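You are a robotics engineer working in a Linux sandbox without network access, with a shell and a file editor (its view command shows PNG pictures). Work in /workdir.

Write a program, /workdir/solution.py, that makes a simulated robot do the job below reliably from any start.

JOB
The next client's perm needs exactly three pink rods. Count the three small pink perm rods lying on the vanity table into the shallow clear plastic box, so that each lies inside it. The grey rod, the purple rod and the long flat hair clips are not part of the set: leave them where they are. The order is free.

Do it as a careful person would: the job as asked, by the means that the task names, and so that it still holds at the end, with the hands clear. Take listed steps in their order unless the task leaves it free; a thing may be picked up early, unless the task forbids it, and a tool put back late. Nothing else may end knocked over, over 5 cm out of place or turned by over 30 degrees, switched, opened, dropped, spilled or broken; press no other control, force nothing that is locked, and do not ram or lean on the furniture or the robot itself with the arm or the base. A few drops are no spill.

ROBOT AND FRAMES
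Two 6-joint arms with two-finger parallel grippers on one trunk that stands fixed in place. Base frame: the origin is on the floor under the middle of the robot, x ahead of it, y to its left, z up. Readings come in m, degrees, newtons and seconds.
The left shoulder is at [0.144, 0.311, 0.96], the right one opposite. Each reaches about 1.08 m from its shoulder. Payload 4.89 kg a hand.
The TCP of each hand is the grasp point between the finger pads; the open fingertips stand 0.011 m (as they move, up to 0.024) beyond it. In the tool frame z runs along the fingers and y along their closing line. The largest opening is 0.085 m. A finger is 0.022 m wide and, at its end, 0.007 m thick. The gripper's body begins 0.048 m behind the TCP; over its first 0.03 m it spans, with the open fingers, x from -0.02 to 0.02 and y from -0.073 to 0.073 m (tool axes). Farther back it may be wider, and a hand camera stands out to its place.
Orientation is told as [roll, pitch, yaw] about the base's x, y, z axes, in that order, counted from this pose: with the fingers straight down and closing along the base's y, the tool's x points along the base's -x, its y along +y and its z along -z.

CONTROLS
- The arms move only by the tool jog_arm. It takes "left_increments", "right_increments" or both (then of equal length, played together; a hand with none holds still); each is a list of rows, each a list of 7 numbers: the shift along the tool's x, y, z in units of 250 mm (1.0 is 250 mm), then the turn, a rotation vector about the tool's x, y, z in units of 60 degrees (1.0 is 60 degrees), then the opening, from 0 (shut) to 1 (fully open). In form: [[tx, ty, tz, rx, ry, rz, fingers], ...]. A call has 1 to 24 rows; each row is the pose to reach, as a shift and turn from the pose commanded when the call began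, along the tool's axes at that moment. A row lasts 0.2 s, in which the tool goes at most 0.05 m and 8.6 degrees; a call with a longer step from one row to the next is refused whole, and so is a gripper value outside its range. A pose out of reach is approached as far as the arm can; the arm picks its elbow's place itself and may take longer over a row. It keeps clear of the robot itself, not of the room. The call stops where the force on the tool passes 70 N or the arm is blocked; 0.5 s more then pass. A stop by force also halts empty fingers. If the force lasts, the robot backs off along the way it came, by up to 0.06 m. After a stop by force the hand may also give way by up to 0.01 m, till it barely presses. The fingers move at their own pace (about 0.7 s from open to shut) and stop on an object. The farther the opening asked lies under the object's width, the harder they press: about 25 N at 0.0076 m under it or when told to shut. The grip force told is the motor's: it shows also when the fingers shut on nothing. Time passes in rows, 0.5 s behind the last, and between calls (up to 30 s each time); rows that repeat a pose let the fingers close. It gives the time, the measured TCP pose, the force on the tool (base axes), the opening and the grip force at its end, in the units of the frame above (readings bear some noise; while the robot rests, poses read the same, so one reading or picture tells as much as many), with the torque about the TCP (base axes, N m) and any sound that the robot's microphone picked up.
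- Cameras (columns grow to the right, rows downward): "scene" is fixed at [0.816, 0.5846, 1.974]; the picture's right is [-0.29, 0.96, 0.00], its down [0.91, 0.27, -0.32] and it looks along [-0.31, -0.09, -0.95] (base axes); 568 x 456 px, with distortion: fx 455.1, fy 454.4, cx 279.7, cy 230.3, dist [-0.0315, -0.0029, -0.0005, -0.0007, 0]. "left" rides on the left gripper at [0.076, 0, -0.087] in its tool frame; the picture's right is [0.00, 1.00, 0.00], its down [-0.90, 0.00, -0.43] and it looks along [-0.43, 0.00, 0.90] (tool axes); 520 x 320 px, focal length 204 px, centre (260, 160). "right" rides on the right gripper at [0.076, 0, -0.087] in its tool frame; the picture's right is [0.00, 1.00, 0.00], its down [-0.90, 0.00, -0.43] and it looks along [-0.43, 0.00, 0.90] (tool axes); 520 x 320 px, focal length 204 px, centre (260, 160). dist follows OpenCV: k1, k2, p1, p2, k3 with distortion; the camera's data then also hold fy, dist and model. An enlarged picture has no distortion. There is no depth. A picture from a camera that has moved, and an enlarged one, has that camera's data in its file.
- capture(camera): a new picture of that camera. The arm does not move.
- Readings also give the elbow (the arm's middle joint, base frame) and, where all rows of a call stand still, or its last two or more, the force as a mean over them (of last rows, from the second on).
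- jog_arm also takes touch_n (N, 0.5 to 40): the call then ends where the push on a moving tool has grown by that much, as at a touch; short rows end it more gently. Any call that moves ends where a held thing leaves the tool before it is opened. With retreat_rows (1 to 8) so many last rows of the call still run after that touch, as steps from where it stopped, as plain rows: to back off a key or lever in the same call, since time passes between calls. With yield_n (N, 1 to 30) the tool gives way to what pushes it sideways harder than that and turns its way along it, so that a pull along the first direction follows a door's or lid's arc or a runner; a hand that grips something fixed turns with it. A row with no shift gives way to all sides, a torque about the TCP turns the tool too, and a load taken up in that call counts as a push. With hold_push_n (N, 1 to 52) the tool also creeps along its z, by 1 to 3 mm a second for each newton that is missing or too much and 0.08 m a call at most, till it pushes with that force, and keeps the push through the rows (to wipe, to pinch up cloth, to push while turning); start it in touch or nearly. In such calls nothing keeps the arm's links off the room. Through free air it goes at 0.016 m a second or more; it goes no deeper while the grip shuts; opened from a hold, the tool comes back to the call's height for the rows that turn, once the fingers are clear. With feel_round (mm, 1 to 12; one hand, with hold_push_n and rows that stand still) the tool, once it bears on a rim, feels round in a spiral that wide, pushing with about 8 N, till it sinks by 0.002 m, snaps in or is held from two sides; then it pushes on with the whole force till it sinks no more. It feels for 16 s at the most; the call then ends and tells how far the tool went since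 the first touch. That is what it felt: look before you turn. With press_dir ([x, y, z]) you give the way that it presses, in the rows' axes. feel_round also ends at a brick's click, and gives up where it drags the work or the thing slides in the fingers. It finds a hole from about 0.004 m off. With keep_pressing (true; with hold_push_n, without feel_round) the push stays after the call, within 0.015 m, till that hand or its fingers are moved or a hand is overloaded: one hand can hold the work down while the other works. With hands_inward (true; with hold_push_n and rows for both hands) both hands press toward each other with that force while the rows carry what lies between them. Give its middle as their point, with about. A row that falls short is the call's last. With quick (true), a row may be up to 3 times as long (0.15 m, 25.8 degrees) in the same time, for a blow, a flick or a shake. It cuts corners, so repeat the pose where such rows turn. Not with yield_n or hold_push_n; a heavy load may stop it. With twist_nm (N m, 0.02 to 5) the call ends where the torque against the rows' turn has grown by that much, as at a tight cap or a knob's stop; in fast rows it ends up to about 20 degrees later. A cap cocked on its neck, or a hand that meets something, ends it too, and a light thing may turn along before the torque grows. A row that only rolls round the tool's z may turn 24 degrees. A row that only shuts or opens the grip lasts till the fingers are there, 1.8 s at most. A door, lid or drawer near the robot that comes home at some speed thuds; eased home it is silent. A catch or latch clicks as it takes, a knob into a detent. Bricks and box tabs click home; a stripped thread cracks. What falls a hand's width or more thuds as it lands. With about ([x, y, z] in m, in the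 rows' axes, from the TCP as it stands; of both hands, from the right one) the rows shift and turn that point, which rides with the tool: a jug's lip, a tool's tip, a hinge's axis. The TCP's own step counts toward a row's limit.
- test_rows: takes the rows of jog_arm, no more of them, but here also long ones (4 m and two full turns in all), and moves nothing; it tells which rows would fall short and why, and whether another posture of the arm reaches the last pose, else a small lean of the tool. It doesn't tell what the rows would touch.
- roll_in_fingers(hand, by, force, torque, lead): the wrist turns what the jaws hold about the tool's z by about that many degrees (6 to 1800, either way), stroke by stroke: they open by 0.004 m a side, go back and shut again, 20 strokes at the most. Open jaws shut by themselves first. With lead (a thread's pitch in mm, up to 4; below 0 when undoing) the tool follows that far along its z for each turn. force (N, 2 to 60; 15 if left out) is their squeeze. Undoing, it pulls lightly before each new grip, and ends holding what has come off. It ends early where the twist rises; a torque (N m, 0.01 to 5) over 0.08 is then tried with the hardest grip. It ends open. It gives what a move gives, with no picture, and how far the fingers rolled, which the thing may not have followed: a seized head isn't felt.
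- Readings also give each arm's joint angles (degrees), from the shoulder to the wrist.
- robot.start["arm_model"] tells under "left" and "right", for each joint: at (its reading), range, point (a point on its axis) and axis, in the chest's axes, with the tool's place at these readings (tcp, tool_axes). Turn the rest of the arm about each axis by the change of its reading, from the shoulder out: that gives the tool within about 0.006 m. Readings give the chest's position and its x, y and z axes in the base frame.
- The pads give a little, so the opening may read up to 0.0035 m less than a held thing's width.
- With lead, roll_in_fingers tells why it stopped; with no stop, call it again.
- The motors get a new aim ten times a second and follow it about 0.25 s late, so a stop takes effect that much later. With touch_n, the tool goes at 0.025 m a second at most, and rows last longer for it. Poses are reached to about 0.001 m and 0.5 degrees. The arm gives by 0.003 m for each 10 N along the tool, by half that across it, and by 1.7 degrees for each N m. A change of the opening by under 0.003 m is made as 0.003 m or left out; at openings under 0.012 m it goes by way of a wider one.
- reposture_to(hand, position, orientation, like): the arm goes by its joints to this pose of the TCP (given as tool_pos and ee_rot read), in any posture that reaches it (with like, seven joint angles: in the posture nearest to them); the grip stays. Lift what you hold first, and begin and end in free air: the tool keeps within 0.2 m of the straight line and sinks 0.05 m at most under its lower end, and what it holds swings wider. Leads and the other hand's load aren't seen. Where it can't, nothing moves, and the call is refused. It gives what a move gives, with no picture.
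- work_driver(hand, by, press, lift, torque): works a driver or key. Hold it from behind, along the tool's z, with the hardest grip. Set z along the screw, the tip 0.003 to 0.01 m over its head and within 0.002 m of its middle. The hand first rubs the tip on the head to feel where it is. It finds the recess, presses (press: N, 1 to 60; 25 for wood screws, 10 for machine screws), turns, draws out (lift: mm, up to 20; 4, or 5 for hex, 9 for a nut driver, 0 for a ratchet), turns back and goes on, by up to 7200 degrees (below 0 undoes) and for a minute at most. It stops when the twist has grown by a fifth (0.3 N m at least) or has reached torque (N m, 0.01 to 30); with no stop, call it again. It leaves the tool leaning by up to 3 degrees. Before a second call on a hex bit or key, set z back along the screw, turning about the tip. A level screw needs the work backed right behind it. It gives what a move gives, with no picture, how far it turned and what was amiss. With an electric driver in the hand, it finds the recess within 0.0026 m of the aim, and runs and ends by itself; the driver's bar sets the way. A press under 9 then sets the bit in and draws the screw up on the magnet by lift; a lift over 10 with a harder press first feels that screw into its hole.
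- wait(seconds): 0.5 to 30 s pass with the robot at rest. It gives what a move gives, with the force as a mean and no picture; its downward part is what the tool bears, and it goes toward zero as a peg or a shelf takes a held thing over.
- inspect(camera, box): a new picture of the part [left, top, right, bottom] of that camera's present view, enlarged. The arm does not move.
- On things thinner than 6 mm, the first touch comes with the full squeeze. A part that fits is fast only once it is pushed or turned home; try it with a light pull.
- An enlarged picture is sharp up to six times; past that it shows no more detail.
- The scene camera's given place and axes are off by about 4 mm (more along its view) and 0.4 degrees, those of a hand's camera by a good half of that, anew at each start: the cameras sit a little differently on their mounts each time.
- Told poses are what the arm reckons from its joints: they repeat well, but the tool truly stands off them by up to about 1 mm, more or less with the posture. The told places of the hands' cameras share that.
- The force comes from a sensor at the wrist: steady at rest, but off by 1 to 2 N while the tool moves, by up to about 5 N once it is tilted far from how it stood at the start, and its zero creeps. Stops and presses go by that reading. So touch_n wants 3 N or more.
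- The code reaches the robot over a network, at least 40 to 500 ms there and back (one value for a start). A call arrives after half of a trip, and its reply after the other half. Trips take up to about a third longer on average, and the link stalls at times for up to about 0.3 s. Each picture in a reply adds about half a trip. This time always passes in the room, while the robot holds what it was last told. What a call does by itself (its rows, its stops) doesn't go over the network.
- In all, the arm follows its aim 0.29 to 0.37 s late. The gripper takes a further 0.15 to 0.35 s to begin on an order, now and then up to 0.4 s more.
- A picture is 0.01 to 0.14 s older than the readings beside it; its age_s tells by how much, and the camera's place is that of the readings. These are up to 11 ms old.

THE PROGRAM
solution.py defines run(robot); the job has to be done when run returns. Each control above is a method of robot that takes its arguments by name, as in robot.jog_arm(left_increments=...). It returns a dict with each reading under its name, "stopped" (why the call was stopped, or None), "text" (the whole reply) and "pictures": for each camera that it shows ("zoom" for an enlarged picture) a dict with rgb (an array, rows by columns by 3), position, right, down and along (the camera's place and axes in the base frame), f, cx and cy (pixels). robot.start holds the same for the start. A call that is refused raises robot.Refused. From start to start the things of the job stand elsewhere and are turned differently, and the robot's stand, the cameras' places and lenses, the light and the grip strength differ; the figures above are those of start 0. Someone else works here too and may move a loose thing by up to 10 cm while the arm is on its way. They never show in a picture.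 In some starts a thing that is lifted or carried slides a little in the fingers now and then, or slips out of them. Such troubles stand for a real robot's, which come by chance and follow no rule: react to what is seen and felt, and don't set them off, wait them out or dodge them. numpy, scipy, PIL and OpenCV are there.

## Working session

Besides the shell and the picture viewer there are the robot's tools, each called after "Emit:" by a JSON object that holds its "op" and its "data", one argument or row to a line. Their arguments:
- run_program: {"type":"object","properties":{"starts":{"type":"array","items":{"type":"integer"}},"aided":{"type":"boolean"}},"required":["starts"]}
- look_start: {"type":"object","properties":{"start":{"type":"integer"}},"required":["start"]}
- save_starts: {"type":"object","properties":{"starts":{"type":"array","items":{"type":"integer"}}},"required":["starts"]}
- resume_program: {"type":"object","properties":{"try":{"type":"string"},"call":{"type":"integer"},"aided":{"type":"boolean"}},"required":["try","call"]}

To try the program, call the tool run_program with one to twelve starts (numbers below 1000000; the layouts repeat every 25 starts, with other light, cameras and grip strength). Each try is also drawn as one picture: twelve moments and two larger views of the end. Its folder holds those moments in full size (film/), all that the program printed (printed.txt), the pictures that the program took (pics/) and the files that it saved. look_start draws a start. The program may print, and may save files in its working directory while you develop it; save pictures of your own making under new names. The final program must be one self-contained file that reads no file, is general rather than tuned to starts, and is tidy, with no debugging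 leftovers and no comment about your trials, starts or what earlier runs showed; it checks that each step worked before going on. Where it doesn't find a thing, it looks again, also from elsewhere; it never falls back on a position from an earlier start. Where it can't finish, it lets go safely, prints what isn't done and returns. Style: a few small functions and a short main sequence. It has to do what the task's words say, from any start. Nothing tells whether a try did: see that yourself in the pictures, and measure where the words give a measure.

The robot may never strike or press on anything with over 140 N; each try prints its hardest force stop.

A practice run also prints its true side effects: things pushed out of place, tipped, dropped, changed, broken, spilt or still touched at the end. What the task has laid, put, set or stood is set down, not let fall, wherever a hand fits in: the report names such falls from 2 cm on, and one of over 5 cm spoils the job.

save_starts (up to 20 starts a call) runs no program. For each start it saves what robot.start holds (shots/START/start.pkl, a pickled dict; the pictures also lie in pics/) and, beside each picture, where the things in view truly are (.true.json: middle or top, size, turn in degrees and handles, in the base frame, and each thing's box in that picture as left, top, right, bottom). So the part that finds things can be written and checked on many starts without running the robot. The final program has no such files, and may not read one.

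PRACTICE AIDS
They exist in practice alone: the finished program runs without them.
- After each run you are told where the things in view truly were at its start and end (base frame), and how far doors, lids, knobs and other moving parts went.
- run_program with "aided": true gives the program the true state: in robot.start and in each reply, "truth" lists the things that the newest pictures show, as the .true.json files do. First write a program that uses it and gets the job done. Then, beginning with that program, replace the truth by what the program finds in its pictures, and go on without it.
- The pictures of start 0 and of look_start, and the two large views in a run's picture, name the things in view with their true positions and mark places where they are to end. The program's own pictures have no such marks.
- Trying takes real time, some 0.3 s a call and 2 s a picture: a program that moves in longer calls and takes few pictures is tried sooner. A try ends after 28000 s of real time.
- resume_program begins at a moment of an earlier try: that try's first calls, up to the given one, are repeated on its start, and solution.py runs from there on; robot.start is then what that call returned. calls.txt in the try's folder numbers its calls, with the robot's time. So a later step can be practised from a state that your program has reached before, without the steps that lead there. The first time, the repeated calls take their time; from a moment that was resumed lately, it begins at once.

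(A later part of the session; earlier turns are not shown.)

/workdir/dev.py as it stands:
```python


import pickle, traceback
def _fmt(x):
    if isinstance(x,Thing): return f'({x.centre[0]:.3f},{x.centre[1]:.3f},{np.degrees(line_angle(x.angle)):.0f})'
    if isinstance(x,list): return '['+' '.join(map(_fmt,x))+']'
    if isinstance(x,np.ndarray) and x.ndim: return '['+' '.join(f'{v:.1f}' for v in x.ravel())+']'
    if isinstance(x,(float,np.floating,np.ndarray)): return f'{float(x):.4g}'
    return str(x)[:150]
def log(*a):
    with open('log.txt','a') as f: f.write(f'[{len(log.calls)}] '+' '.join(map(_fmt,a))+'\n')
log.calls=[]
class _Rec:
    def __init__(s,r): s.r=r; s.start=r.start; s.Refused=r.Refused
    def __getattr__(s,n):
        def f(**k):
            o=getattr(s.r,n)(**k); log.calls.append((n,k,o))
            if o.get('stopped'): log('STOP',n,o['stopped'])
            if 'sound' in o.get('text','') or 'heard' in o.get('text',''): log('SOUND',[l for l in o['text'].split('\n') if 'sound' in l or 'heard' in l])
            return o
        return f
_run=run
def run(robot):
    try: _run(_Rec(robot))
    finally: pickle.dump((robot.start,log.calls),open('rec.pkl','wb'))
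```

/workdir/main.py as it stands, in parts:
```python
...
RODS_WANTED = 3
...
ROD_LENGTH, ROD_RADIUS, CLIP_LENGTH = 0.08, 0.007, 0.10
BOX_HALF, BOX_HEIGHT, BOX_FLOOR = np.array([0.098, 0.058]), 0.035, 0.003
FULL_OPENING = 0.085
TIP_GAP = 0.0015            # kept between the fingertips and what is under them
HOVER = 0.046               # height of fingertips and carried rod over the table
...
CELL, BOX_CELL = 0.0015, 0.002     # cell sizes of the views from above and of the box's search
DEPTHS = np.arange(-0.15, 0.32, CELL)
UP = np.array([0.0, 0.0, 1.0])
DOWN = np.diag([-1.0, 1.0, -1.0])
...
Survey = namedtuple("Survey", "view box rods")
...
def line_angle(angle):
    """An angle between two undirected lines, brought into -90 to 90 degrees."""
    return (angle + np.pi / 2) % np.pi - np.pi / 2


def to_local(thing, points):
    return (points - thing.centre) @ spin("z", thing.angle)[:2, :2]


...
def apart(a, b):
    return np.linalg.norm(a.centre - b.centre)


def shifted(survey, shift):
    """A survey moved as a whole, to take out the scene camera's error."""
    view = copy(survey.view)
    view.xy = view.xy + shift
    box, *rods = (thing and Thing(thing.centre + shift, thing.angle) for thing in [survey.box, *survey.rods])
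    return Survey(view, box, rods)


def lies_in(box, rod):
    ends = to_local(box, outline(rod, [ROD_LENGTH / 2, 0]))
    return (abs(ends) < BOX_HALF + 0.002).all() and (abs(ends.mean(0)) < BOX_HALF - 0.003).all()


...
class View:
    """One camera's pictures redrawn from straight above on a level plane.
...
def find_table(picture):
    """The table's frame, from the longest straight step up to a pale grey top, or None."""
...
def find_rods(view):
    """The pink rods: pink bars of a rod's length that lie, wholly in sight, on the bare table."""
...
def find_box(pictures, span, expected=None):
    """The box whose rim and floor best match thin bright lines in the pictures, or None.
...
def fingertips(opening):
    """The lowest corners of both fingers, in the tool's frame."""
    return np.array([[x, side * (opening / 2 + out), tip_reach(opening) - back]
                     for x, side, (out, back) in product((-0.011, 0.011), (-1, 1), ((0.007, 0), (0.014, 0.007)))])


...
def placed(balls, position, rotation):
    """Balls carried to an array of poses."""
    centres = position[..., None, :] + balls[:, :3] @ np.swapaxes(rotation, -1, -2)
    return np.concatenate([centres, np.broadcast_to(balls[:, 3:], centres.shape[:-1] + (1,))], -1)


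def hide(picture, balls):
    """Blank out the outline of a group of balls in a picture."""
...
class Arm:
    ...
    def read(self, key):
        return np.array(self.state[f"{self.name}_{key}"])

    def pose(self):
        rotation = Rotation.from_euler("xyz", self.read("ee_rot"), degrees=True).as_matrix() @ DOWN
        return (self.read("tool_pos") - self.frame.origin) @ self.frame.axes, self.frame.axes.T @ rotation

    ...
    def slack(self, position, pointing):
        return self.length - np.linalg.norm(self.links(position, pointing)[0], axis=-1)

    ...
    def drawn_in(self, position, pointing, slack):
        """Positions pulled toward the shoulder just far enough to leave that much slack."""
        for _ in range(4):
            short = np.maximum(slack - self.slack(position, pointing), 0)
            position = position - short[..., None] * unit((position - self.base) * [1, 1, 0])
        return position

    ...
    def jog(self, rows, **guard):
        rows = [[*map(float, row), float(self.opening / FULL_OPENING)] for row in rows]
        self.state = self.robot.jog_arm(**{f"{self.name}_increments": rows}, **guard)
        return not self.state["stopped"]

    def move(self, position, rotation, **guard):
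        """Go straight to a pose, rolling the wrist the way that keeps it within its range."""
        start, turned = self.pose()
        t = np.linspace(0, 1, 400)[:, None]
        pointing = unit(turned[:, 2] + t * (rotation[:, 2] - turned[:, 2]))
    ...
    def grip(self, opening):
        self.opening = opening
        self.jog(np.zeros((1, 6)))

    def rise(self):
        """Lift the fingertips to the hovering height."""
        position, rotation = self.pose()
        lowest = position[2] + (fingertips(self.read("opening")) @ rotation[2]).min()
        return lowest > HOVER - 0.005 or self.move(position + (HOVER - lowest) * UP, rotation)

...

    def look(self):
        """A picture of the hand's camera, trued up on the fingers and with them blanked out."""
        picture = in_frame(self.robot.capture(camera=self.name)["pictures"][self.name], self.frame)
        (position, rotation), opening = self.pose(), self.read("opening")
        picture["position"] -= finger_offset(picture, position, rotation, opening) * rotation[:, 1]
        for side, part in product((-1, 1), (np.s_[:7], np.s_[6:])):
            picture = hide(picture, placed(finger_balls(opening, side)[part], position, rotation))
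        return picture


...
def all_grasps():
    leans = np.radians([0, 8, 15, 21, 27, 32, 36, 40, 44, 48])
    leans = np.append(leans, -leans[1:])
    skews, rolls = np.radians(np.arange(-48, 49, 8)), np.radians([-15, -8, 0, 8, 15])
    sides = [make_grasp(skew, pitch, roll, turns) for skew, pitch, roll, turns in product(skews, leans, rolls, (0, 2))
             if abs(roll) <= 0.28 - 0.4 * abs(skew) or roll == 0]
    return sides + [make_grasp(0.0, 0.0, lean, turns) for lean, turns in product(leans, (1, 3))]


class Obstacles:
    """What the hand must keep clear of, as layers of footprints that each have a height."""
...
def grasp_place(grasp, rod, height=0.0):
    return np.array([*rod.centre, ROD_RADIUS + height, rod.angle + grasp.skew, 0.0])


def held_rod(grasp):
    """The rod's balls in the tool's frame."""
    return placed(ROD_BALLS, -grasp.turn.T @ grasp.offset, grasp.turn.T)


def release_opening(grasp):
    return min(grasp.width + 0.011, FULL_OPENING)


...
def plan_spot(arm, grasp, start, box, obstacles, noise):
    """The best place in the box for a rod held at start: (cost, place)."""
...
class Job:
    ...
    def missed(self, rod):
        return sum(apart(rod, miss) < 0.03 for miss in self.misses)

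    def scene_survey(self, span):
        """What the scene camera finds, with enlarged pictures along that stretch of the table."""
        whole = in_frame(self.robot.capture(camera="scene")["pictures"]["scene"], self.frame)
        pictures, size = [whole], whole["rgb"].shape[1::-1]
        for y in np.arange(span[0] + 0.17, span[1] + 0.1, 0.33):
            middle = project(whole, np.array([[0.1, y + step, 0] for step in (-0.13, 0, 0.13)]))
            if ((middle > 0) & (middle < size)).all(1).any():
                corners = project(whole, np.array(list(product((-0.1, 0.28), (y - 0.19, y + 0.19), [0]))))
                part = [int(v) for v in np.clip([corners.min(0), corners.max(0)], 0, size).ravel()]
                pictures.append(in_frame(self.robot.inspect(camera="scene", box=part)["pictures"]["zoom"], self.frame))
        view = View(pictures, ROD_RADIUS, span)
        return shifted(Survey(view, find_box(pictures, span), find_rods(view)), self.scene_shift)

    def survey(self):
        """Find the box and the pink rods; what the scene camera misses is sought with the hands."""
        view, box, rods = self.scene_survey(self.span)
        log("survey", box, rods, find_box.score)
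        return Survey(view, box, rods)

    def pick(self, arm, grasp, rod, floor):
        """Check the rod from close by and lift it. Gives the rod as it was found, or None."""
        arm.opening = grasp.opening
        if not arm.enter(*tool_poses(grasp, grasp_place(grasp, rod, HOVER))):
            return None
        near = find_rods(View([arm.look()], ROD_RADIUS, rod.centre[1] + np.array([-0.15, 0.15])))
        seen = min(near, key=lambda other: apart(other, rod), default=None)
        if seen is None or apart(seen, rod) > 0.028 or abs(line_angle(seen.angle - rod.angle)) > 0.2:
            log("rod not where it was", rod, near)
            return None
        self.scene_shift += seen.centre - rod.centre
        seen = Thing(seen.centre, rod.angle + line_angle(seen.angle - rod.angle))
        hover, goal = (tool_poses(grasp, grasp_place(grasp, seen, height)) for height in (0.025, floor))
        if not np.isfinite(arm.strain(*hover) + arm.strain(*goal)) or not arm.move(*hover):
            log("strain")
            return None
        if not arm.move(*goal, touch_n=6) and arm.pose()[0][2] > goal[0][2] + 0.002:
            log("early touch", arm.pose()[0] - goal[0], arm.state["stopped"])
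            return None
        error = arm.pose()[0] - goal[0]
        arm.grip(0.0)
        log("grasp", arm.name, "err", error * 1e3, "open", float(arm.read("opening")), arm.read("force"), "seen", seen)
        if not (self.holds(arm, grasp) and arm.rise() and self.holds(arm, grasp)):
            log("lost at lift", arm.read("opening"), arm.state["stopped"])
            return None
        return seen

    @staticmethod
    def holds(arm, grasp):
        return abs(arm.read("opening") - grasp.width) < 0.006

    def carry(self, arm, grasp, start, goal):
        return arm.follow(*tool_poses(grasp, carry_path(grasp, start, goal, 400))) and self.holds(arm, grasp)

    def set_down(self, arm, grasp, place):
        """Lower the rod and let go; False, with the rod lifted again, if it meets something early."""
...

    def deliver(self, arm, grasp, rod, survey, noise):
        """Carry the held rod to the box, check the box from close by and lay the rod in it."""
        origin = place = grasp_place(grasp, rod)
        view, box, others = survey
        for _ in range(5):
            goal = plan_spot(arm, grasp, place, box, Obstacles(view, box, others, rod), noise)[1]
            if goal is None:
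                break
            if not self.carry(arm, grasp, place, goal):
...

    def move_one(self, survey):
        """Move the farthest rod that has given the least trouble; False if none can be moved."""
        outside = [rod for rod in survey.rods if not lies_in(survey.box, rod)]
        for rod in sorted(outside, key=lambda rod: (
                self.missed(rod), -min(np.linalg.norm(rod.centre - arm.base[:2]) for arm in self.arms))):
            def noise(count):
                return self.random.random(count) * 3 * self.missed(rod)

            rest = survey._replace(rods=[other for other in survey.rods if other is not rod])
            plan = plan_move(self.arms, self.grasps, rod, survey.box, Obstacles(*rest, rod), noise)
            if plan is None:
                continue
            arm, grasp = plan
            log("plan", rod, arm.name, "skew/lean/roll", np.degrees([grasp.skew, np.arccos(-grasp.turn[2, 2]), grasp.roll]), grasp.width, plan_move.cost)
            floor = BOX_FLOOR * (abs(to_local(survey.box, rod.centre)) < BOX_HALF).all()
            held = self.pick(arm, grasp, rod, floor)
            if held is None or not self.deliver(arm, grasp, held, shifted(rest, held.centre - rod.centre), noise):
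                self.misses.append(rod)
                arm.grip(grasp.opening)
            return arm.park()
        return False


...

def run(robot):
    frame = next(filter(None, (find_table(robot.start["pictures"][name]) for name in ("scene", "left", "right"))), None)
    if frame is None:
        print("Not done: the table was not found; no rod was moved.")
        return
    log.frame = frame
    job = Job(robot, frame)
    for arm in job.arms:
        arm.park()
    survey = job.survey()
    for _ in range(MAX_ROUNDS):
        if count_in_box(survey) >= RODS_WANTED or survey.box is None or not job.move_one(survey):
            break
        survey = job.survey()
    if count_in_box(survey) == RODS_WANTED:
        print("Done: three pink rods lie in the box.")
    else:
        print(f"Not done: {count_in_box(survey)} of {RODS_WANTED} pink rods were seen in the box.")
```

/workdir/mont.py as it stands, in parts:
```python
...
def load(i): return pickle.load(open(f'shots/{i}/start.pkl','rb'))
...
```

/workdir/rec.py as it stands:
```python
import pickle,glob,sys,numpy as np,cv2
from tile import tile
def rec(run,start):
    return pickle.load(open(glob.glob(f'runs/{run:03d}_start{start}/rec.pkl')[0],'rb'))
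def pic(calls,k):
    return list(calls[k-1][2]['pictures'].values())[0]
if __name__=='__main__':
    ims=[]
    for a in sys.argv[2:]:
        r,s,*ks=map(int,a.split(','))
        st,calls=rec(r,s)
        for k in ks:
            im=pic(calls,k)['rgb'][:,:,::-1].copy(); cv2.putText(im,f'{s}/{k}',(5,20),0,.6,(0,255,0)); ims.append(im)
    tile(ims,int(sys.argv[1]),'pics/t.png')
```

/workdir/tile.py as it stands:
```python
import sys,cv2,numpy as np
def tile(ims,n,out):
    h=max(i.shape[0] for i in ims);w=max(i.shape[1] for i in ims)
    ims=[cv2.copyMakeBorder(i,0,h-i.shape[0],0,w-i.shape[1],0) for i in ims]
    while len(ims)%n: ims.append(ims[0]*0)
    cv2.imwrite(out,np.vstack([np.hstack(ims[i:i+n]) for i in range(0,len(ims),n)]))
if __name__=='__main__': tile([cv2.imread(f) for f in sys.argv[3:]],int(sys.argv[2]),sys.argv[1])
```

```bash
cd /workdir && python3 - <<'E'
s=open('main.py').read()
def rep(a,b):
    global s
    assert s.count(a)==1,(s.count(a),a); s=s.replace(a,b)
rep('''    skews, rolls = np.radians(np.arange(-48, 49, 8)), np.radians([-15, -8, 0, 8, 15])
''','''    skews, rolls = np.radians(np.arange(-48, 49, 8)), np.radians([-7, 0, 7])
''')
rep("if abs(roll) <= 0.28 - 0.4 * abs(skew) or roll == 0]","if roll == 0 or abs(skew) < 0.2]")
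rep('''        self.state = self.robot.jog_arm(**{f"{self.name}_increments": rows}, **guard)
        return not self.state["stopped"]
''','''        try:
            self.state = self.robot.jog_arm(**{f"{self.name}_increments": rows}, **guard)
        except self.robot.Refused as refusal:
            print(f"A move of the {self.name} arm was refused: {refusal}")
            return False
        return not self.state["stopped"]
''')
old=s[s.index("    def rise(self):"):s.index("    def look(self):")]
rep(old,'''    def tip_height(self):
        position, rotation = self.pose()
        return position[2] + (fingertips(self.read("opening")) @ rotation[2]).min()

    def rise(self):
        """Lift the fingertips to the hovering height."""
        (position, rotation), way = self.pose(), HOVER - self.tip_height()
        return way < 0.005 or self.move(position + way * UP, rotation)

    def let_go(self, opening):
        """Open fingers that are shut on something, after setting it down where the hand is."""
        if self.opening == 0 and self.read("opening") > 0.004:
            (position, rotation), way = self.pose(), self.tip_height() - TIP_GAP
            if way > 0.003:
                self.move(position - way * UP, rotation, touch_n=5)
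            self.grip(min(max(opening, self.read("opening") + 0.008), FULL_OPENING))

    def gate(self, position, rotation):
        """The place in front of the table's edge by which a pose over the table is entered."""
        gate = np.array([min(position[0] - 0.05, -0.03), position[1], max(position[2], 0.2)])
        return self.drawn_in(gate, rotation[:, 2], 0.02), rotation

    def withdraw(self):
        return self.pose()[0][2] > 0.19 or (self.rise() and self.move(*self.gate(*self.pose())))

    def enter(self, position, rotation):
        return self.withdraw() and self.move(*self.gate(position, rotation)) and self.move(position, rotation)

    def park(self):
        """Take the empty hand off the table and out of the scene camera's line of sight."""
        return any(self.withdraw() and self.move(*self.home) for _ in range(2))

''')
rep('''def lies_in(box, rod):''','''def displacement(box, other):
    """How far the corners of a box have gone."""
    return apart(box, other) + abs(line_angle(box.angle - other.angle)) * BOX_HALF[0]


def merged(known, new):
    """Two lists of rods as one, in which each new rod replaces its twin among the known."""
    for rod in new:
        twin = min(known, key=lambda other: apart(other, rod), default=None)
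        known = [other for other in known if other is not twin or apart(twin, rod) > 0.025]
    return known + new


def lies_in(box, rod):''')
old=s[s.index("    def survey(self):"):s.index("    def pick(self")]
rep(old,'''    def close_looks(self, view):
        """Pictures by the hands' cameras all along the bare table, each with its stretch."""
        bare = view.bare[(DEPTHS > 0.02) & (DEPTHS < 0.12)].mean(0) > 0.5
        stations = view.y[0][bare][::int(0.1 / CELL)][1:-1:2]
        for arm in self.arms:
            arm.opening = FULL_OPENING
            for y in stations:
                position = np.array([0.02, y, 0.2])
                nearest = max(self.arms, key=lambda other: other.slack(position, -UP))
                if nearest is arm and arm.slack(position, -UP) > -0.15:
                    if arm.move(arm.drawn_in(position, -UP, 0.03), DOWN):
                        yield arm.look(), y + np.array([-0.3, 0.3])
            arm.park()

    def survey(self):
        """Find the box and the pink rods; what the scene camera misses is sought with the hands."""
        view, box, rods = self.scene_survey(self.span)
        log("survey", box, rods, find_box.score)
        if box is None or len(rods) < RODS_WANTED:
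            for picture, span in self.close_looks(view):
                rods = merged(rods, find_rods(View([picture], ROD_RADIUS, span)))
                box = box or find_box([picture], span)
                log("close look", span * 1e3, box, rods)
        return Survey(view, box, rods)

''')
rep('''        if not (self.holds(arm, grasp) and arm.rise() and self.holds(arm, grasp)):
            log("lost at lift", arm.read("opening"), arm.state["stopped"])
            return None
        return seen
''','''        if not self.holds(arm, grasp):
            arm.grip(grasp.opening)
            return None
        return seen if arm.rise() and self.holds(arm, grasp) else None
''')
old=s[s.index("    def deliver(self"):s.index("    def move_one(self")]
rep(old,'''    def check_box(self, arm, grasp, survey):
        """The survey brought up to date from over the box; a large change is put to the scene camera."""
        view, box, rods = survey
        span = box.centre[1] + np.array([-0.265, 0.265])
        picture = hide(arm.look(), placed(held_rod(grasp), *arm.pose()))
        seen = find_box([picture], span, box)
        log("box", box, seen, find_box.score)
        if seen is None or displacement(seen, box) > 0.025:
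            _, found, rods = self.scene_survey(span)
            log("scene box", found, find_box.score, rods)
            seen = found or seen
            held = arm.pose()[0][:2]
            rods = [rod for rod in rods if np.linalg.norm(rod.centre - held) > 0.04]
        return Survey(view, seen, merged(rods, find_rods(View([picture], ROD_RADIUS, span))))

    def deliver(self, arm, grasp, rod, survey):
        """Carry the held rod to the box and lay it in; failing that, carry it back."""
        origin = place = grasp_place(grasp, rod)
        for tries in range(4):
            box = survey.box
            goal = box and plan_spot(arm, grasp, place, box, Obstacles(*survey, rod), self.noise(rod, tries))[1]
            if goal is None:
                break
            if not self.carry(arm, grasp, place, goal):
                log("carry ended", arm.state["stopped"], arm.read("opening"))
                return False
            log("spot", to_local(box, goal[:2]) * 1e3, np.degrees([line_angle(goal[3] - box.angle), goal[4]]))
            place, survey = goal, self.check_box(arm, grasp, survey)
            if survey.box and displacement(survey.box, box) < 0.009 and self.set_down(arm, grasp, place):
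                return True
        self.carry(arm, grasp, place, origin)
        return False

''')
rep('''    def scene_survey(self, span):''','''    def noise(self, rod, tries=0):
        """Random extra costs, so that a plan that has failed is not simply repeated."""
        return lambda count: self.random.random(count) * (3 * self.missed(rod) + tries)

    def scene_survey(self, span):''')
rep('''            def noise(count):
                return self.random.random(count) * 3 * self.missed(rod)

''','')
rep("Obstacles(*rest, rod), noise)","Obstacles(*rest, rod), self.noise(rod))")
rep('''shifted(rest, held.centre - rod.centre), noise):
                self.misses.append(rod)
                arm.grip(grasp.opening)
            return arm.park()
''','''shifted(rest, held.centre - rod.centre)):
                self.misses.append(rod)
                arm.let_go(release_opening(grasp))
            arm.park()
            return True
''')
rep('''def run(robot):
    frame = next(filter(None, (find_table(robot.start["pictures"][name]) for name in ("scene", "left", "right"))), None)
''','''def locate_table(robot):
    for name in ("scene", "left", "right"):
        frame = (find_table(robot.start["pictures"][name])
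                 or find_table(robot.capture(camera=name)["pictures"][name]))
        if frame:
            return frame
    return None


def run(robot):
    frame = locate_table(robot)
''')
open('main.py','w').write(s)
s=open('dev.py').read()
s=s.replace("o=getattr(s.r,n)(**k); log.calls.append((n,k,o))","o=getattr(s.r,n)(**k); log.calls.append((n,k,{**o,'pictures':{c:{**p,'rgb':cv2.imencode('.png',p['rgb'])[1].ravel()} for c,p in (o.get('pictures') or {}).items()}}))")
s=s.replace("if o.get('stopped'): log('STOP',n,o['stopped'])","if o.get('stopped'): log('STOP',n,o['stopped'][:75])")
s=s.replace("return str(x)[:150]","return str(x)[:60]").replace("if isinstance(x,list): return '['+' '.join(map(_fmt,x))+']'","if isinstance(x,list): return '['+' '.join(y[:150] if isinstance(y,str) else _fmt(y) for y in x)+']'")
open('dev.py','w').write(s)
s=open('rec.py').read()
s=s.replace("    return pickle.load(open(glob.glob(f'runs/{run:03d}_start{start}/rec.pkl')[0],'rb'))","""    st,calls=pickle.load(open(glob.glob(f'runs/{run:03d}_start{start}/rec.pkl')[0],'rb'))
    for c in calls:
        for p in (c[2].get('pictures') or {}).values():
            if p['rgb'].ndim==1: p['rgb']=cv2.imdecode(p['rgb'],1)
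    return st,calls""")
open('rec.py','w').write(s)
E
cat main.py dev.py > solution.py; python3 -c "import solution"; python3 -m pyflakes main.py 2>/dev/null | grep -v "'log'"
```

```text
(no output)
```

Emit:
{"op": "run_program", "data": {
  "starts": [130,111,114,128]
}}

```text
start 130: the program ran to its end; ended at 141 s after 83 calls; force stops 0; side effects: none; picture: runs/010_start130/film.png
truly, at the start (base frame, m): perm rod middle [1.092, 0.238, 0.828], turned -96.0 degrees; clear box middle [0.884, -0.004, 0.837], turned -95.0 degrees; perm rod middle [0.593, -0.273, 0.828], turned -111.0 degrees; perm rod middle [0.829, -0.17, 0.828], turned 123.0 degrees; perm rod middle [1.083, 0.12, 0.828], turned 176.0 degrees; perm rod middle [1.194, 0.285, 0.828], turned 80.0 degrees; pleated face mask middle [0.525, -0.523, 1.143], turned -128.0 degrees; sectioning clip lever middle [0.657, -0.361, 0.832], turned to -0.0 degrees (shut 0.0, open 30.0); sectioning clip middle [0.658, -0.361, 0.821], turned -115.0 degrees; sectioning clip lever middle [0.629, -0.431, 0.832], turned to -0.0 degrees (shut 0.0, open 30.0); sectioning clip middle [0.629, -0.431, 0.821], turned -160.0 degrees; make-up brush middle [0.772, -0.463, 0.909], turned -109.0 degrees; paper tissue middle [0.858, -0.319, 0.884], its own corners [[0.936, -0.256, 0.889], [0.874, -0.343, 0.889], [0.778, -0.383, 0.885], [0.832, -0.278, 0.823]], 76% lying open; face wash tube middle [0.553, -0.652, 1.2], turned -135.0 degrees; lattice table bin middle [0.7, -0.537, 0.915], turned -135.0 degrees; reclining chair backrest middle [0.38, 0.728, 0.688], turned to -0.0 degrees (shut -22.0, open 38.0)
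truly, at the end (base frame, m): perm rod middle [0.85, -0.006, 0.831], turned -96.0 degrees; clear box middle [0.884, -0.004, 0.837], turned -95.0 degrees; perm rod middle [0.893, 0.044, 0.831], turned -21.0 degrees; perm rod middle [0.892, -0.035, 0.831], turned 84.0 degrees; perm rod middle [1.083, 0.12, 0.828], turned 176.0 degrees; perm rod middle [1.194, 0.285, 0.828], turned 80.0 degrees; pleated face mask middle [0.525, -0.523, 1.143], turned -128.0 degrees; right glass cabinet door middle [0.443, -0.649, 1.282], turned to 7.0 degrees (shut 0.0, open 100.0); face wash tube middle [0.553, -0.652, 1.2], turned -135.0 degrees; sectioning clip lever middle [0.629, -0.431, 0.832], turned to -0.0 degrees (shut 0.0, open 30.0); sectioning clip lever middle [0.657, -0.361, 0.832], turned to -0.0 degrees (shut 0.0, open 30.0); sectioning clip middle [0.629, -0.431, 0.821], turned -160.0 degrees; sectioning clip middle [0.658, -0.361, 0.821], turned -115.0 degrees
truly, parts that move: sectioning clip lever turns from 0 (shut) to 30 (open) degrees: -0 at the start, -0 to -0 on the way, -0 at the end; sectioning clip lever turns from 0 (shut) to 30 (open) degrees: -0 at the start, -0 to -0 on the way, -0 at the end; reclining chair backrest turns from -22 (shut) to 38 (open) degrees: -0 at the start, -0 to -0 on the way, -0 at the end; right glass cabinet door turns from 0 (shut) to 100 (open) degrees: 7 at the start, 7 to 7 on the way, 7 at the end; aloe water spray trigger turns from 0 (shut) to 22 (open) degrees: -0 at the start, -0 to -0 on the way, -0 at the end; rose water spray trigger turns from 0 (shut) to 22 (open) degrees: -0 at the start, -0 to -0 on the way, -0 at the end; sectioning clip lever turns from 0 (shut) to 30 (open) degrees: -0 at the start, -0 to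 -0 on the way, -0 at the end
Done: three pink rods lie in the box.

start 111: the program ran to its end; ended at 144 s after 71 calls; force stops 0; side effects: none; picture: runs/010_start111/film.png
truly, at the start (base frame, m): perm rod middle [1.066, 0.15, 0.828], turned -80.0 degrees; clear box middle [0.801, -0.071, 0.837], turned 55.0 degrees; perm rod middle [0.62, -0.226, 0.828], turned 108.0 degrees; perm rod middle [0.746, -0.309, 0.828], turned 66.0 degrees; perm rod middle [0.931, 0.047, 0.828], turned 135.0 degrees; perm rod middle [1.215, 0.294, 0.828], turned -128.0 degrees; pleated face mask middle [0.489, -0.558, 1.143], turned -128.0 degrees; sectioning clip lever middle [0.622, -0.396, 0.832], turned to -0.0 degrees (shut 0.0, open 30.0); sectioning clip middle [0.622, -0.396, 0.821], turned -115.0 degrees; sectioning clip lever middle [0.594, -0.467, 0.832], turned to -0.0 degrees (shut 0.0, open 30.0); sectioning clip middle [0.594, -0.467, 0.821], turned -160.0 degrees; make-up brush middle [0.736, -0.498, 0.909], turned -109.0 degrees; lattice table bin middle [0.665, -0.573, 0.915], turned -135.0 degrees; comb middle [0.766, -0.504, 0.914], turned 66.0 degrees; paper tissue middle [0.822, -0.354, 0.884], its own corners [[0.9, -0.292, 0.889], [0.839, -0.378, 0.889], [0.742, -0.418, 0.885], [0.796, -0.313, 0.823]], 76% lying open; lattice brush pot middle [0.75, -0.502, 0.878], turned -135.0 degrees
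truly, at the end (base frame, m): perm rod middle [0.818, -0.052, 0.831], turned -39.0 degrees; clear box middle [0.801, -0.071, 0.837], turned 55.0 degrees; perm rod middle [0.831, -0.022, 0.831], turned 159.0 degrees; perm rod middle [0.786, -0.097, 0.831], turned 85.0 degrees; perm rod middle [0.931, 0.047, 0.828], turned 135.0 degrees; perm rod middle [1.215, 0.294, 0.828], turned -128.0 degrees; pleated face mask middle [0.489, -0.558, 1.143], turned -128.0 degrees; right glass cabinet door middle [0.408, -0.684, 1.282], turned to 7.0 degrees (shut 0.0, open 100.0); sectioning clip lever middle [0.594, -0.467, 0.832], turned to -0.0 degrees (shut 0.0, open 30.0); sectioning clip lever middle [0.622, -0.396, 0.832], turned to -0.0 degrees (shut 0.0, open 30.0); sectioning clip middle [0.594, -0.467, 0.821], turned -160.0 degrees
truly, parts that move: sectioning clip lever turns from 0 (shut) to 30 (open) degrees: -0 at the start, -0 to -0 on the way, -0 at the end; sectioning clip lever turns from 0 (shut) to 30 (open) degrees: -0 at the start, -0 to -0 on the way, -0 at the end; right glass cabinet door turns from 0 (shut) to 100 (open) degrees: 7 at the start, 7 to 7 on the way, 7 at the end; aloe water spray trigger turns from 0 (shut) to 22 (open) degrees: -0 at the start, -0 to -0 on the way, -0 at the end; rose water spray trigger turns from 0 (shut) to 22 (open) degrees: -0 at the start, -0 to -0 on the way, -0 at the end; sectioning clip lever turns from 0 (shut) to 30 (open) degrees: -0 at the start, -0 to -0 on the way, -0 at the end; reclining chair leg rest turns from 0 (shut) to 44 (open) degrees: -0 at the start, -0 to -0 on the way, -0 at the end
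Done: three pink rods lie in the box.

start 114: the program ran to its end; ended at 164 s after 96 calls; force stops 0; side effects: none; picture: runs/010_start114/film.png
truly, at the start (base frame, m): perm rod middle [1.074, 0.148, 0.828], turned 142.0 degrees; clear box middle [0.873, -0.019, 0.837], turned -100.0 degrees; perm rod middle [0.781, -0.206, 0.828], turned -83.0 degrees; perm rod middle [0.687, -0.345, 0.828], turned 178.0 degrees; perm rod middle [1.113, 0.263, 0.828], turned 120.0 degrees; perm rod middle [1.252, 0.211, 0.828], turned 74.0 degrees; pleated face mask middle [0.489, -0.558, 1.143], turned -128.0 degrees; make-up brush middle [0.736, -0.498, 0.909], turned -109.0 degrees; sectioning clip lever middle [0.622, -0.396, 0.832], turned to -0.0 degrees (shut 0.0, open 30.0); paper tissue middle [0.822, -0.354, 0.884], its own corners [[0.9, -0.292, 0.889], [0.839, -0.378, 0.889], [0.742, -0.418, 0.885], [0.796, -0.313, 0.823]], 76% lying open; comb middle [0.766, -0.504, 0.914], turned 66.0 degrees; sectioning clip middle [0.622, -0.396, 0.821], turned -115.0 degrees; lattice brush pot middle [0.75, -0.502, 0.878], turned -135.0 degrees; sectioning clip lever middle [0.594, -0.467, 0.832], turned to -0.0 degrees (shut 0.0, open 30.0); lattice table bin middle [0.665, -0.573, 0.915], turned -135.0 degrees; sectioning clip middle [0.594, -0.467, 0.821], turned -160.0 degrees
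truly, at the end (base frame, m): perm rod middle [0.881, 0.03, 0.831], turned 169.0 degrees; clear box middle [0.873, -0.019, 0.837], turned -100.0 degrees; perm rod middle [0.872, -0.02, 0.831], turned -11.0 degrees; perm rod middle [0.867, -0.069, 0.831], turned 170.0 degrees; perm rod middle [1.113, 0.263, 0.828], turned 120.0 degrees; perm rod middle [1.252, 0.211, 0.828], turned 74.0 degrees; pleated face mask middle [0.489, -0.558, 1.143], turned -128.0 degrees; right glass cabinet door middle [0.408, -0.684, 1.282], turned to 7.0 degrees (shut 0.0, open 100.0); sectioning clip lever middle [0.594, -0.467, 0.832], turned to -0.0 degrees (shut 0.0, open 30.0); sectioning clip lever middle [0.622, -0.396, 0.832], turned to -0.0 degrees (shut 0.0, open 30.0); cold cream jar middle [0.484, -0.742, 1.163], turned -135.0 degrees; cold cream jar lid middle [0.484, -0.742, 1.194], turned -135.0 degrees; sectioning clip middle [0.622, -0.396, 0.821], turned -115.0 degrees; lattice table bin middle [0.665, -0.573, 0.915], turned -135.0 degrees; powder compact lid middle [0.542, -0.662, 0.85], turned to -0.0 degrees (shut 0.0, open 115.0); powder compact middle [0.542, -0.663, 0.841], turned -135.0 degrees
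truly, parts that move: sectioning clip lever turns from 0 (shut) to 30 (open) degrees: -0 at the start, -0 to -0 on the way, -0 at the end; sectioning clip lever turns from 0 (shut) to 30 (open) degrees: -0 at the start, -0 to -0 on the way, -0 at the end; right glass cabinet door turns from 0 (shut) to 100 (open) degrees: 7 at the start, 7 to 7 on the way, 7 at the end; powder compact lid turns from 0 (shut) to 115 (open) degrees: -0 at the start, -0 to -0 on the way, -0 at the end; sectioning clip lever turns from 0 (shut) to 30 (open) degrees: -0 at the start, -0 to -0 on the way, -0 at the end; reclining chair leg rest turns from 0 (shut) to 44 (open) degrees: -0 at the start, -0 to -0 on the way, -0 at the end
Done: three pink rods lie in the box.

start 128: the program ran to its end; ended at 117 s after 72 calls; force stops 0; side effects: none; picture: runs/010_start128/film.png
truly, at the start (base frame, m): perm rod middle [0.96, 0.106, 0.828], turned 11.0 degrees; clear box middle [0.827, -0.068, 0.837], turned 127.0 degrees; perm rod middle [0.817, -0.231, 0.828], turned -128.0 degrees; perm rod middle [0.653, -0.201, 0.828], turned 110.0 degrees; perm rod middle [1.18, 0.218, 0.828], turned 25.0 degrees; perm rod middle [1.141, 0.284, 0.828], turned 38.0 degrees; pleated face mask middle [0.525, -0.523, 1.143], turned -128.0 degrees; sectioning clip lever middle [0.657, -0.361, 0.832], turned to -0.0 degrees (shut 0.0, open 30.0); right glass cabinet door middle [0.443, -0.649, 1.282], turned to 7.0 degrees (shut 0.0, open 100.0); sectioning clip middle [0.658, -0.361, 0.821], turned -115.0 degrees; sectioning clip lever middle [0.629, -0.431, 0.832], turned to -0.0 degrees (shut 0.0, open 30.0); sectioning clip middle [0.629, -0.431, 0.821], turned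 -160.0 degrees; lattice table bin middle [0.7, -0.537, 0.915], turned -135.0 degrees; make-up brush middle [0.772, -0.463, 0.909], turned -109.0 degrees; cold cream jar middle [0.519, -0.707, 1.163], turned -135.0 degrees; cold cream jar lid middle [0.519, -0.707, 1.194], turned -135.0 degrees
truly, at the end (base frame, m): perm rod middle [0.823, -0.044, 0.831], turned -52.0 degrees; clear box middle [0.827, -0.068, 0.837], turned 127.0 degrees; perm rod middle [0.864, -0.111, 0.831], turned 34.0 degrees; perm rod middle [0.795, -0.07, 0.831], turned 143.0 degrees; perm rod middle [1.18, 0.218, 0.828], turned 25.0 degrees; perm rod middle [1.141, 0.284, 0.828], turned 38.0 degrees; pleated face mask middle [0.525, -0.523, 1.143], turned -128.0 degrees; right glass cabinet door middle [0.443, -0.649, 1.282], turned to 7.0 degrees (shut 0.0, open 100.0); sectioning clip lever middle [0.629, -0.431, 0.832], turned to -0.0 degrees (shut 0.0, open 30.0); cold cream jar middle [0.519, -0.707, 1.163], turned -135.0 degrees; cold cream jar lid middle [0.519, -0.707, 1.194], turned -135.0 degrees; sectioning clip middle [0.629, -0.431, 0.821], turned -160.0 degrees; sectioning clip lever middle [0.657, -0.361, 0.832], turned to -0.0 degrees (shut 0.0, open 30.0); sectioning clip middle [0.658, -0.361, 0.821], turned -115.0 degrees
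truly, parts that move: sectioning clip lever turns from 0 (shut) to 30 (open) degrees: -0 at the start, -0 to -0 on the way, -0 at the end; right glass cabinet door turns from 0 (shut) to 100 (open) degrees: 7 at the start, 7 to 7 on the way, 7 at the end; sectioning clip lever turns from 0 (shut) to 30 (open) degrees: -0 at the start, -0 to -0 on the way, -0 at the end; sectioning clip lever turns from 0 (shut) to 30 (open) degrees: -0 at the start, -0 to -0 on the way, -0 at the end; rose water spray trigger turns from 0 (shut) to 22 (open) degrees: -0 at the start, -0 to -0 on the way, -0 at the end
Done: three pink rods lie in the box.
```

```bash
cd /workdir && for d in runs/010_*; do echo $d; cut -c1-170 $d/log.txt; done
```

```text
runs/010_start111
[8] survey (0.060,0.526,-80) [(0.043,0.290,-26) (0.093,0.870,-35) (0.190,0.319,-68)] 0.3533
[8] plan (0.093,0.870,-35) left skew/lean/roll [48.0 44.0 0.0] 0.014 14.07
[14] grasp left err [-0.4 0.3 -0.9] open 0.0165 [0.8 -0.6 4.1] seen (0.093,0.855,-32)
[16] spot [30.0 -0.0] [-90.0 0.0]
[17] box (0.060,0.511,-80) None 0.07915
[20] scene box (0.061,0.512,-80) 0.2487 [(0.042,0.275,-26) (0.190,0.304,-68)]
[21] STOP jog_arm stopped in row 4 (left hand): the force on the tool changed 
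[21] down [-0.1 -0.6 2.2] stopped in row 4 (left hand): the force on the tool changed  0.0165 [0.8 -0.7 1.0]
[31] survey (0.060,0.511,-80) [(0.042,0.275,-27) (0.058,0.539,3) (0.190,0.304,-68)] 0.3586
[31] plan (0.190,0.304,-68) right skew/lean/roll [0.0 15.0 -15.0] 0.08 10.42
[37] grasp right err [-0.0 0.4 0.3] open 0.0799 [-1.1 0.1 1.3] seen (0.187,0.306,-68)
[39] spot [-30.0 0.0] [30.0 8.0]
[40] box (0.058,0.513,-80) (0.058,0.515,-80) 0.1828
[41] down [0.2 -0.1 0.1] None 0.0799 [-1.0 -0.1 0.9]
[51] survey (0.058,0.513,-80) [(0.040,0.276,-26) (0.055,0.540,3) (0.066,0.483,-50)] 0.3614
[51] plan (0.040,0.276,-26) right skew/lean/roll [0.0 16.5 -7.0] 0.014 6.306
[57] grasp right err [0.2 0.9 0.4] open 0.0143 [-0.9 0.0 1.3] seen (0.042,0.273,-26)
[59] spot [60.0 0.0] [-75.0 8.0]
[60] box (0.060,0.509,-80) (0.057,0.512,-80) 0.1753
[61] down [0.4 -0.0 0.1] None 0.014 [-1.3 0.4 2.1]
[71] survey (0.060,0.509,-80) [(0.047,0.565,24) (0.059,0.534,5) (0.068,0.480,-50)] 0.3641
runs/010_start114
[10] survey (0.075,0.611,-55) [(0.098,0.873,7) (0.143,0.413,-38) (0.175,0.248,44)] 0.2493
[10] plan (0.098,0.873,7) left skew/lean/roll [8.0 40.5 -7.0] 0.014 7.329
[16] grasp left err [0.2 0.3 0.4] open 0.014 [1.1 1.1 0.8] seen (0.106,0.871,7)
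[18] spot [45.0 0.0] [-90.0 8.0]
[19] box (0.083,0.609,-55) None 0.009536
[22] scene box (0.083,0.610,-55) 0.2206 [(0.058,0.639,39) (0.150,0.412,-38)]
[23] down [0.1 -0.2 0.2] None 0.014 [0.5 0.9 1.1]
[35] survey (0.083,0.609,-55) [(0.053,0.649,34) (0.150,0.412,-37) (0.183,0.247,44)] 0.2483
[35] plan (0.150,0.412,-37) right skew/lean/roll [0.0 0.0 0.0] 0.014 0.8716
[38] rod not where it was (0.150,0.412,-37) []
[48] survey (0.083,0.609,-55) [(0.053,0.649,34) (0.150,0.412,-38) (0.183,0.247,44)] 0.2469
[48] plan (0.183,0.247,44) left skew/lean/roll [-8.0 27.8 7.0] 0.014 4.155
[55] grasp left err [-0.4 0.0 -0.2] open 0.014 [0.5 0.4 0.8] seen (0.184,0.246,45)
[57] spot [-45.0 0.0] [-90.0 -8.0]
[58] box (0.084,0.608,-55) None 0.04286
[61] scene box (0.085,0.610,-55) 0.2369 [(0.054,0.648,34) (0.152,0.411,-38)]
[62] down [0.4 -0.1 1.9] None 0.014 [-0.3 0.8 3.4]
[74] survey (0.084,0.608,-55) [(0.054,0.648,34) (0.114,0.568,35) (0.152,0.411,-37)] 0.2493
[74] plan (0.152,0.411,-37) right skew/lean/roll [0.0 8.0 0.0] 0.014 1.849
[80] grasp right err [0.2 0.6 -0.5] open 0.014 [-0.8 -0.1 -0.3] seen (0.156,0.410,-38)
[82] spot [0.0 0.0] [-90.0 0.0]
[83] box (0.088,0.608,-55) (0.082,0.610,-55) 0.1127
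[84] down [0.0 0.2 0.3] None 0.014 [-0.7 -0.4 -0.4]
[96] survey (0.088,0.608,-55) [(0.059,0.648,34) (0.087,0.606,35) (0.118,0.568,35)] 0.2529
runs/010_start128
[9] survey (0.072,0.537,-8) [(0.045,0.321,-25) (0.046,0.756,56) (0.183,0.415,-83)] 0.3068
[9] plan (0.046,0.756,56) left skew/lean/roll [0.0 16.5 -7.0] 0.014 2.293
[15] grasp left err [0.1 0.8 0.4] open 0.014 [0.2 0.2 0.5] seen (0.041,0.758,56)
[17] spot [15.0 -13.0] [-0.0 8.0]
[18] box (0.067,0.539,-8) (0.068,0.538,-8) 0.1953
[19] down [-0.2 0.0 -0.2] None 0.014 [0.0 0.7 0.2]
[30] survey (0.068,0.541,-8) [(0.040,0.322,-25) (0.051,0.553,-7) (0.178,0.417,-83)] 0.2686
[30] plan (0.178,0.417,-83) right skew/lean/roll [48.0 21.0 0.0] 0.014 11.68
[36] grasp right err [0.1 -0.1 -0.5] open 0.0156 [-1.7 0.7 6.0] seen (0.172,0.414,-82)
[38] spot [-60.0 -0.0] [90.0 8.0]
[39] box (0.063,0.538,-8) (0.065,0.531,-8) 0.221
[40] down [-0.1 -0.3 1.8] None 0.0152 [-0.8 0.0 3.3]
[51] survey (0.061,0.537,-8) [(0.035,0.320,-25) (0.045,0.551,-7) (0.121,0.531,79)] 0.3108
[51] plan (0.035,0.320,-25) left skew/lean/roll [0.0 10.6 7.0] 0.014 6.508
[57] grasp left err [-0.1 -0.1 -0.2] open 0.0144 [-0.5 0.2 -0.4] seen (0.042,0.318,-25)
[59] spot [15.0 26.0] [15.0 8.0]
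[60] box (0.068,0.535,-8) (0.068,0.536,-9) 0.1715
[61] down [0.0 -0.3 0.3] None 0.0144 [-0.4 0.5 -0.4]
[72] survey (0.068,0.535,-8) [(0.050,0.510,8) (0.052,0.549,-7) (0.128,0.529,79)] 0.3086
runs/010_start130
[10] survey (0.073,0.632,-50) [(0.051,0.950,-51) (0.058,0.238,-66) (0.152,0.476,-12) (0.207,-0.207,-80)] 0.2788
[10] plan (0.051,0.950,-51) left skew/lean/roll [0.0 44.0 -44.0] 0.08 13.06
[17] grasp left err [0.3 0.6 -0.0] open 0.0801 [-0.2 0.5 3.0] seen (0.046,0.942,-49)
[19] spot [0.0 26.0] [-0.0 32.0]
[20] box (0.068,0.625,-50) (0.069,0.617,-50) 0.09604
[21] spot [-0.0 26.0] [0.0 40.0]
[22] box (0.069,0.617,-50) (0.069,0.619,-50) 0.1457
[23] down [0.3 -0.1 0.1] None 0.0801 [0.4 0.2 0.9]
[35] survey (0.068,0.625,-50) [(0.047,0.599,-51) (0.053,0.231,-66) (0.147,0.469,-12) (0.191,-0.227,-45)] 0.2821
[35] plan (0.147,0.469,-12) right skew/lean/roll [0.0 0.0 0.0] 0.014 1.165
[41] grasp right err [0.4 0.5 -0.2] open 0.0141 [0.3 -0.4 0.3] seen (0.152,0.468,-12)
[43] spot [-30.0 -13.0] [-0.0 -8.0]
[44] box (0.073,0.624,-50) (0.071,0.626,-50) 0.1393
[45] down [-0.0 0.0 0.5] None 0.0136 [-0.2 0.7 0.9]
[57] survey (0.073,0.624,-50) [(0.052,0.598,-51) (0.058,0.230,-66) (0.102,0.607,-51) (0.209,-0.214,-81)] 0.2836
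[57] plan (0.058,0.230,-66) left skew/lean/roll [0.0 8.0 0.0] 0.014 1.978
[64] grasp left err [-0.3 -0.4 -0.6] open 0.0141 [-0.3 -0.6 0.2] seen (0.056,0.232,-66)
[66] spot [45.0 -0.0] [75.0 0.0]
[67] box (0.071,0.626,-50) None 0.07817
[70] scene box (0.071,0.625,-50) 0.2954 []
[71] down [-0.1 -0.5 -0.1] None 0.0141 [0.2 0.1 0.8]
[83] survey (0.071,0.626,-50) [(0.046,0.666,25) (0.051,0.600,-51) (0.100,0.609,-51) (0.207,-0.211,-81)] 0.281
```

View /workdir/runs/010_start130/film.png

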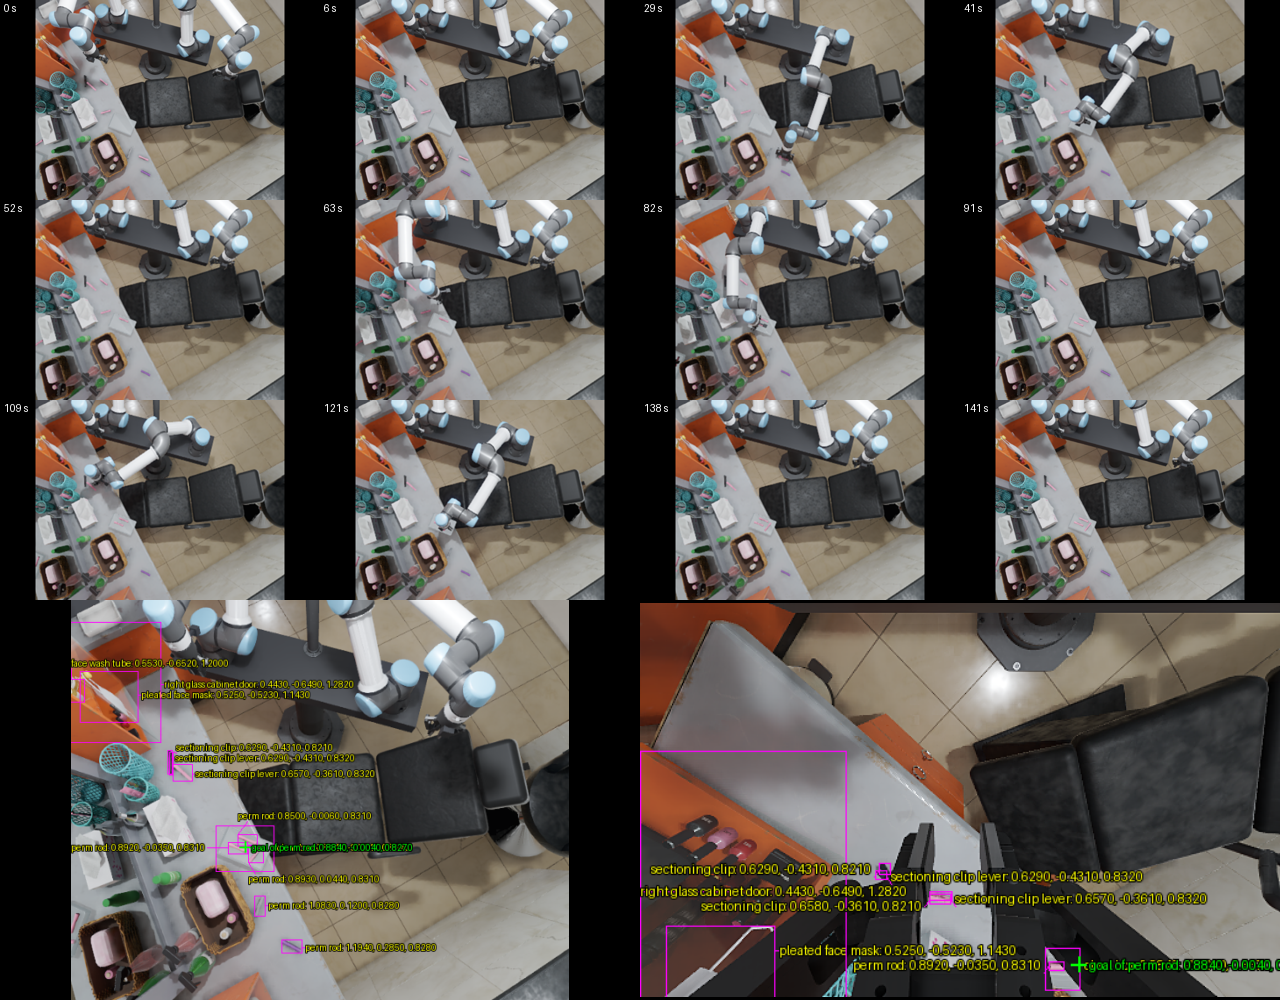

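```bash
cd /workdir && python3 rec.py 3 10,114,19,38,58,78,83,12 10,111,17 10,130,67,20
```

```text
Traceback (most recent call last):
  File "/workdir/rec.py", line 17, in <module>
    im=pic(calls,k)['rgb'][:,:,::-1].copy(); cv2.putText(im,f'{s}/{k}',(5,20),0,.6,(0,255,0)); ims.append(im)
       ~~~^^^^^^^^^
  File "/workdir/rec.py", line 10, in pic
    return list(calls[k-1][2]['pictures'].values())[0]
           ~~~~~~~~~~~~~~~~~~~~~~~~~~~~~~~~~~~~~~~~^^^
IndexError: list index out of range
```

View /workdir/pics/t.png

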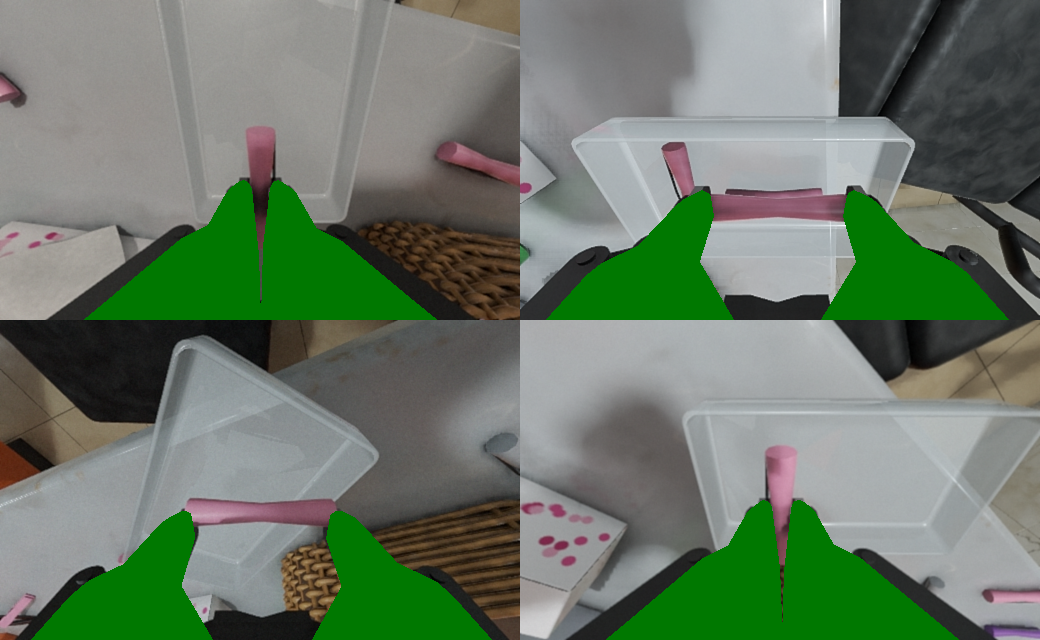

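```bash
cd /workdir && sed -i "s/^def pic(calls,k):/def pic(calls,k):\n    while not calls[k-1][2]['pictures']: k-=1/" rec.py && python3 rec.py 3 10,114,19,38,58,78,83,14 10,111,17 10,130,67,20
```

```text
(no output)
```

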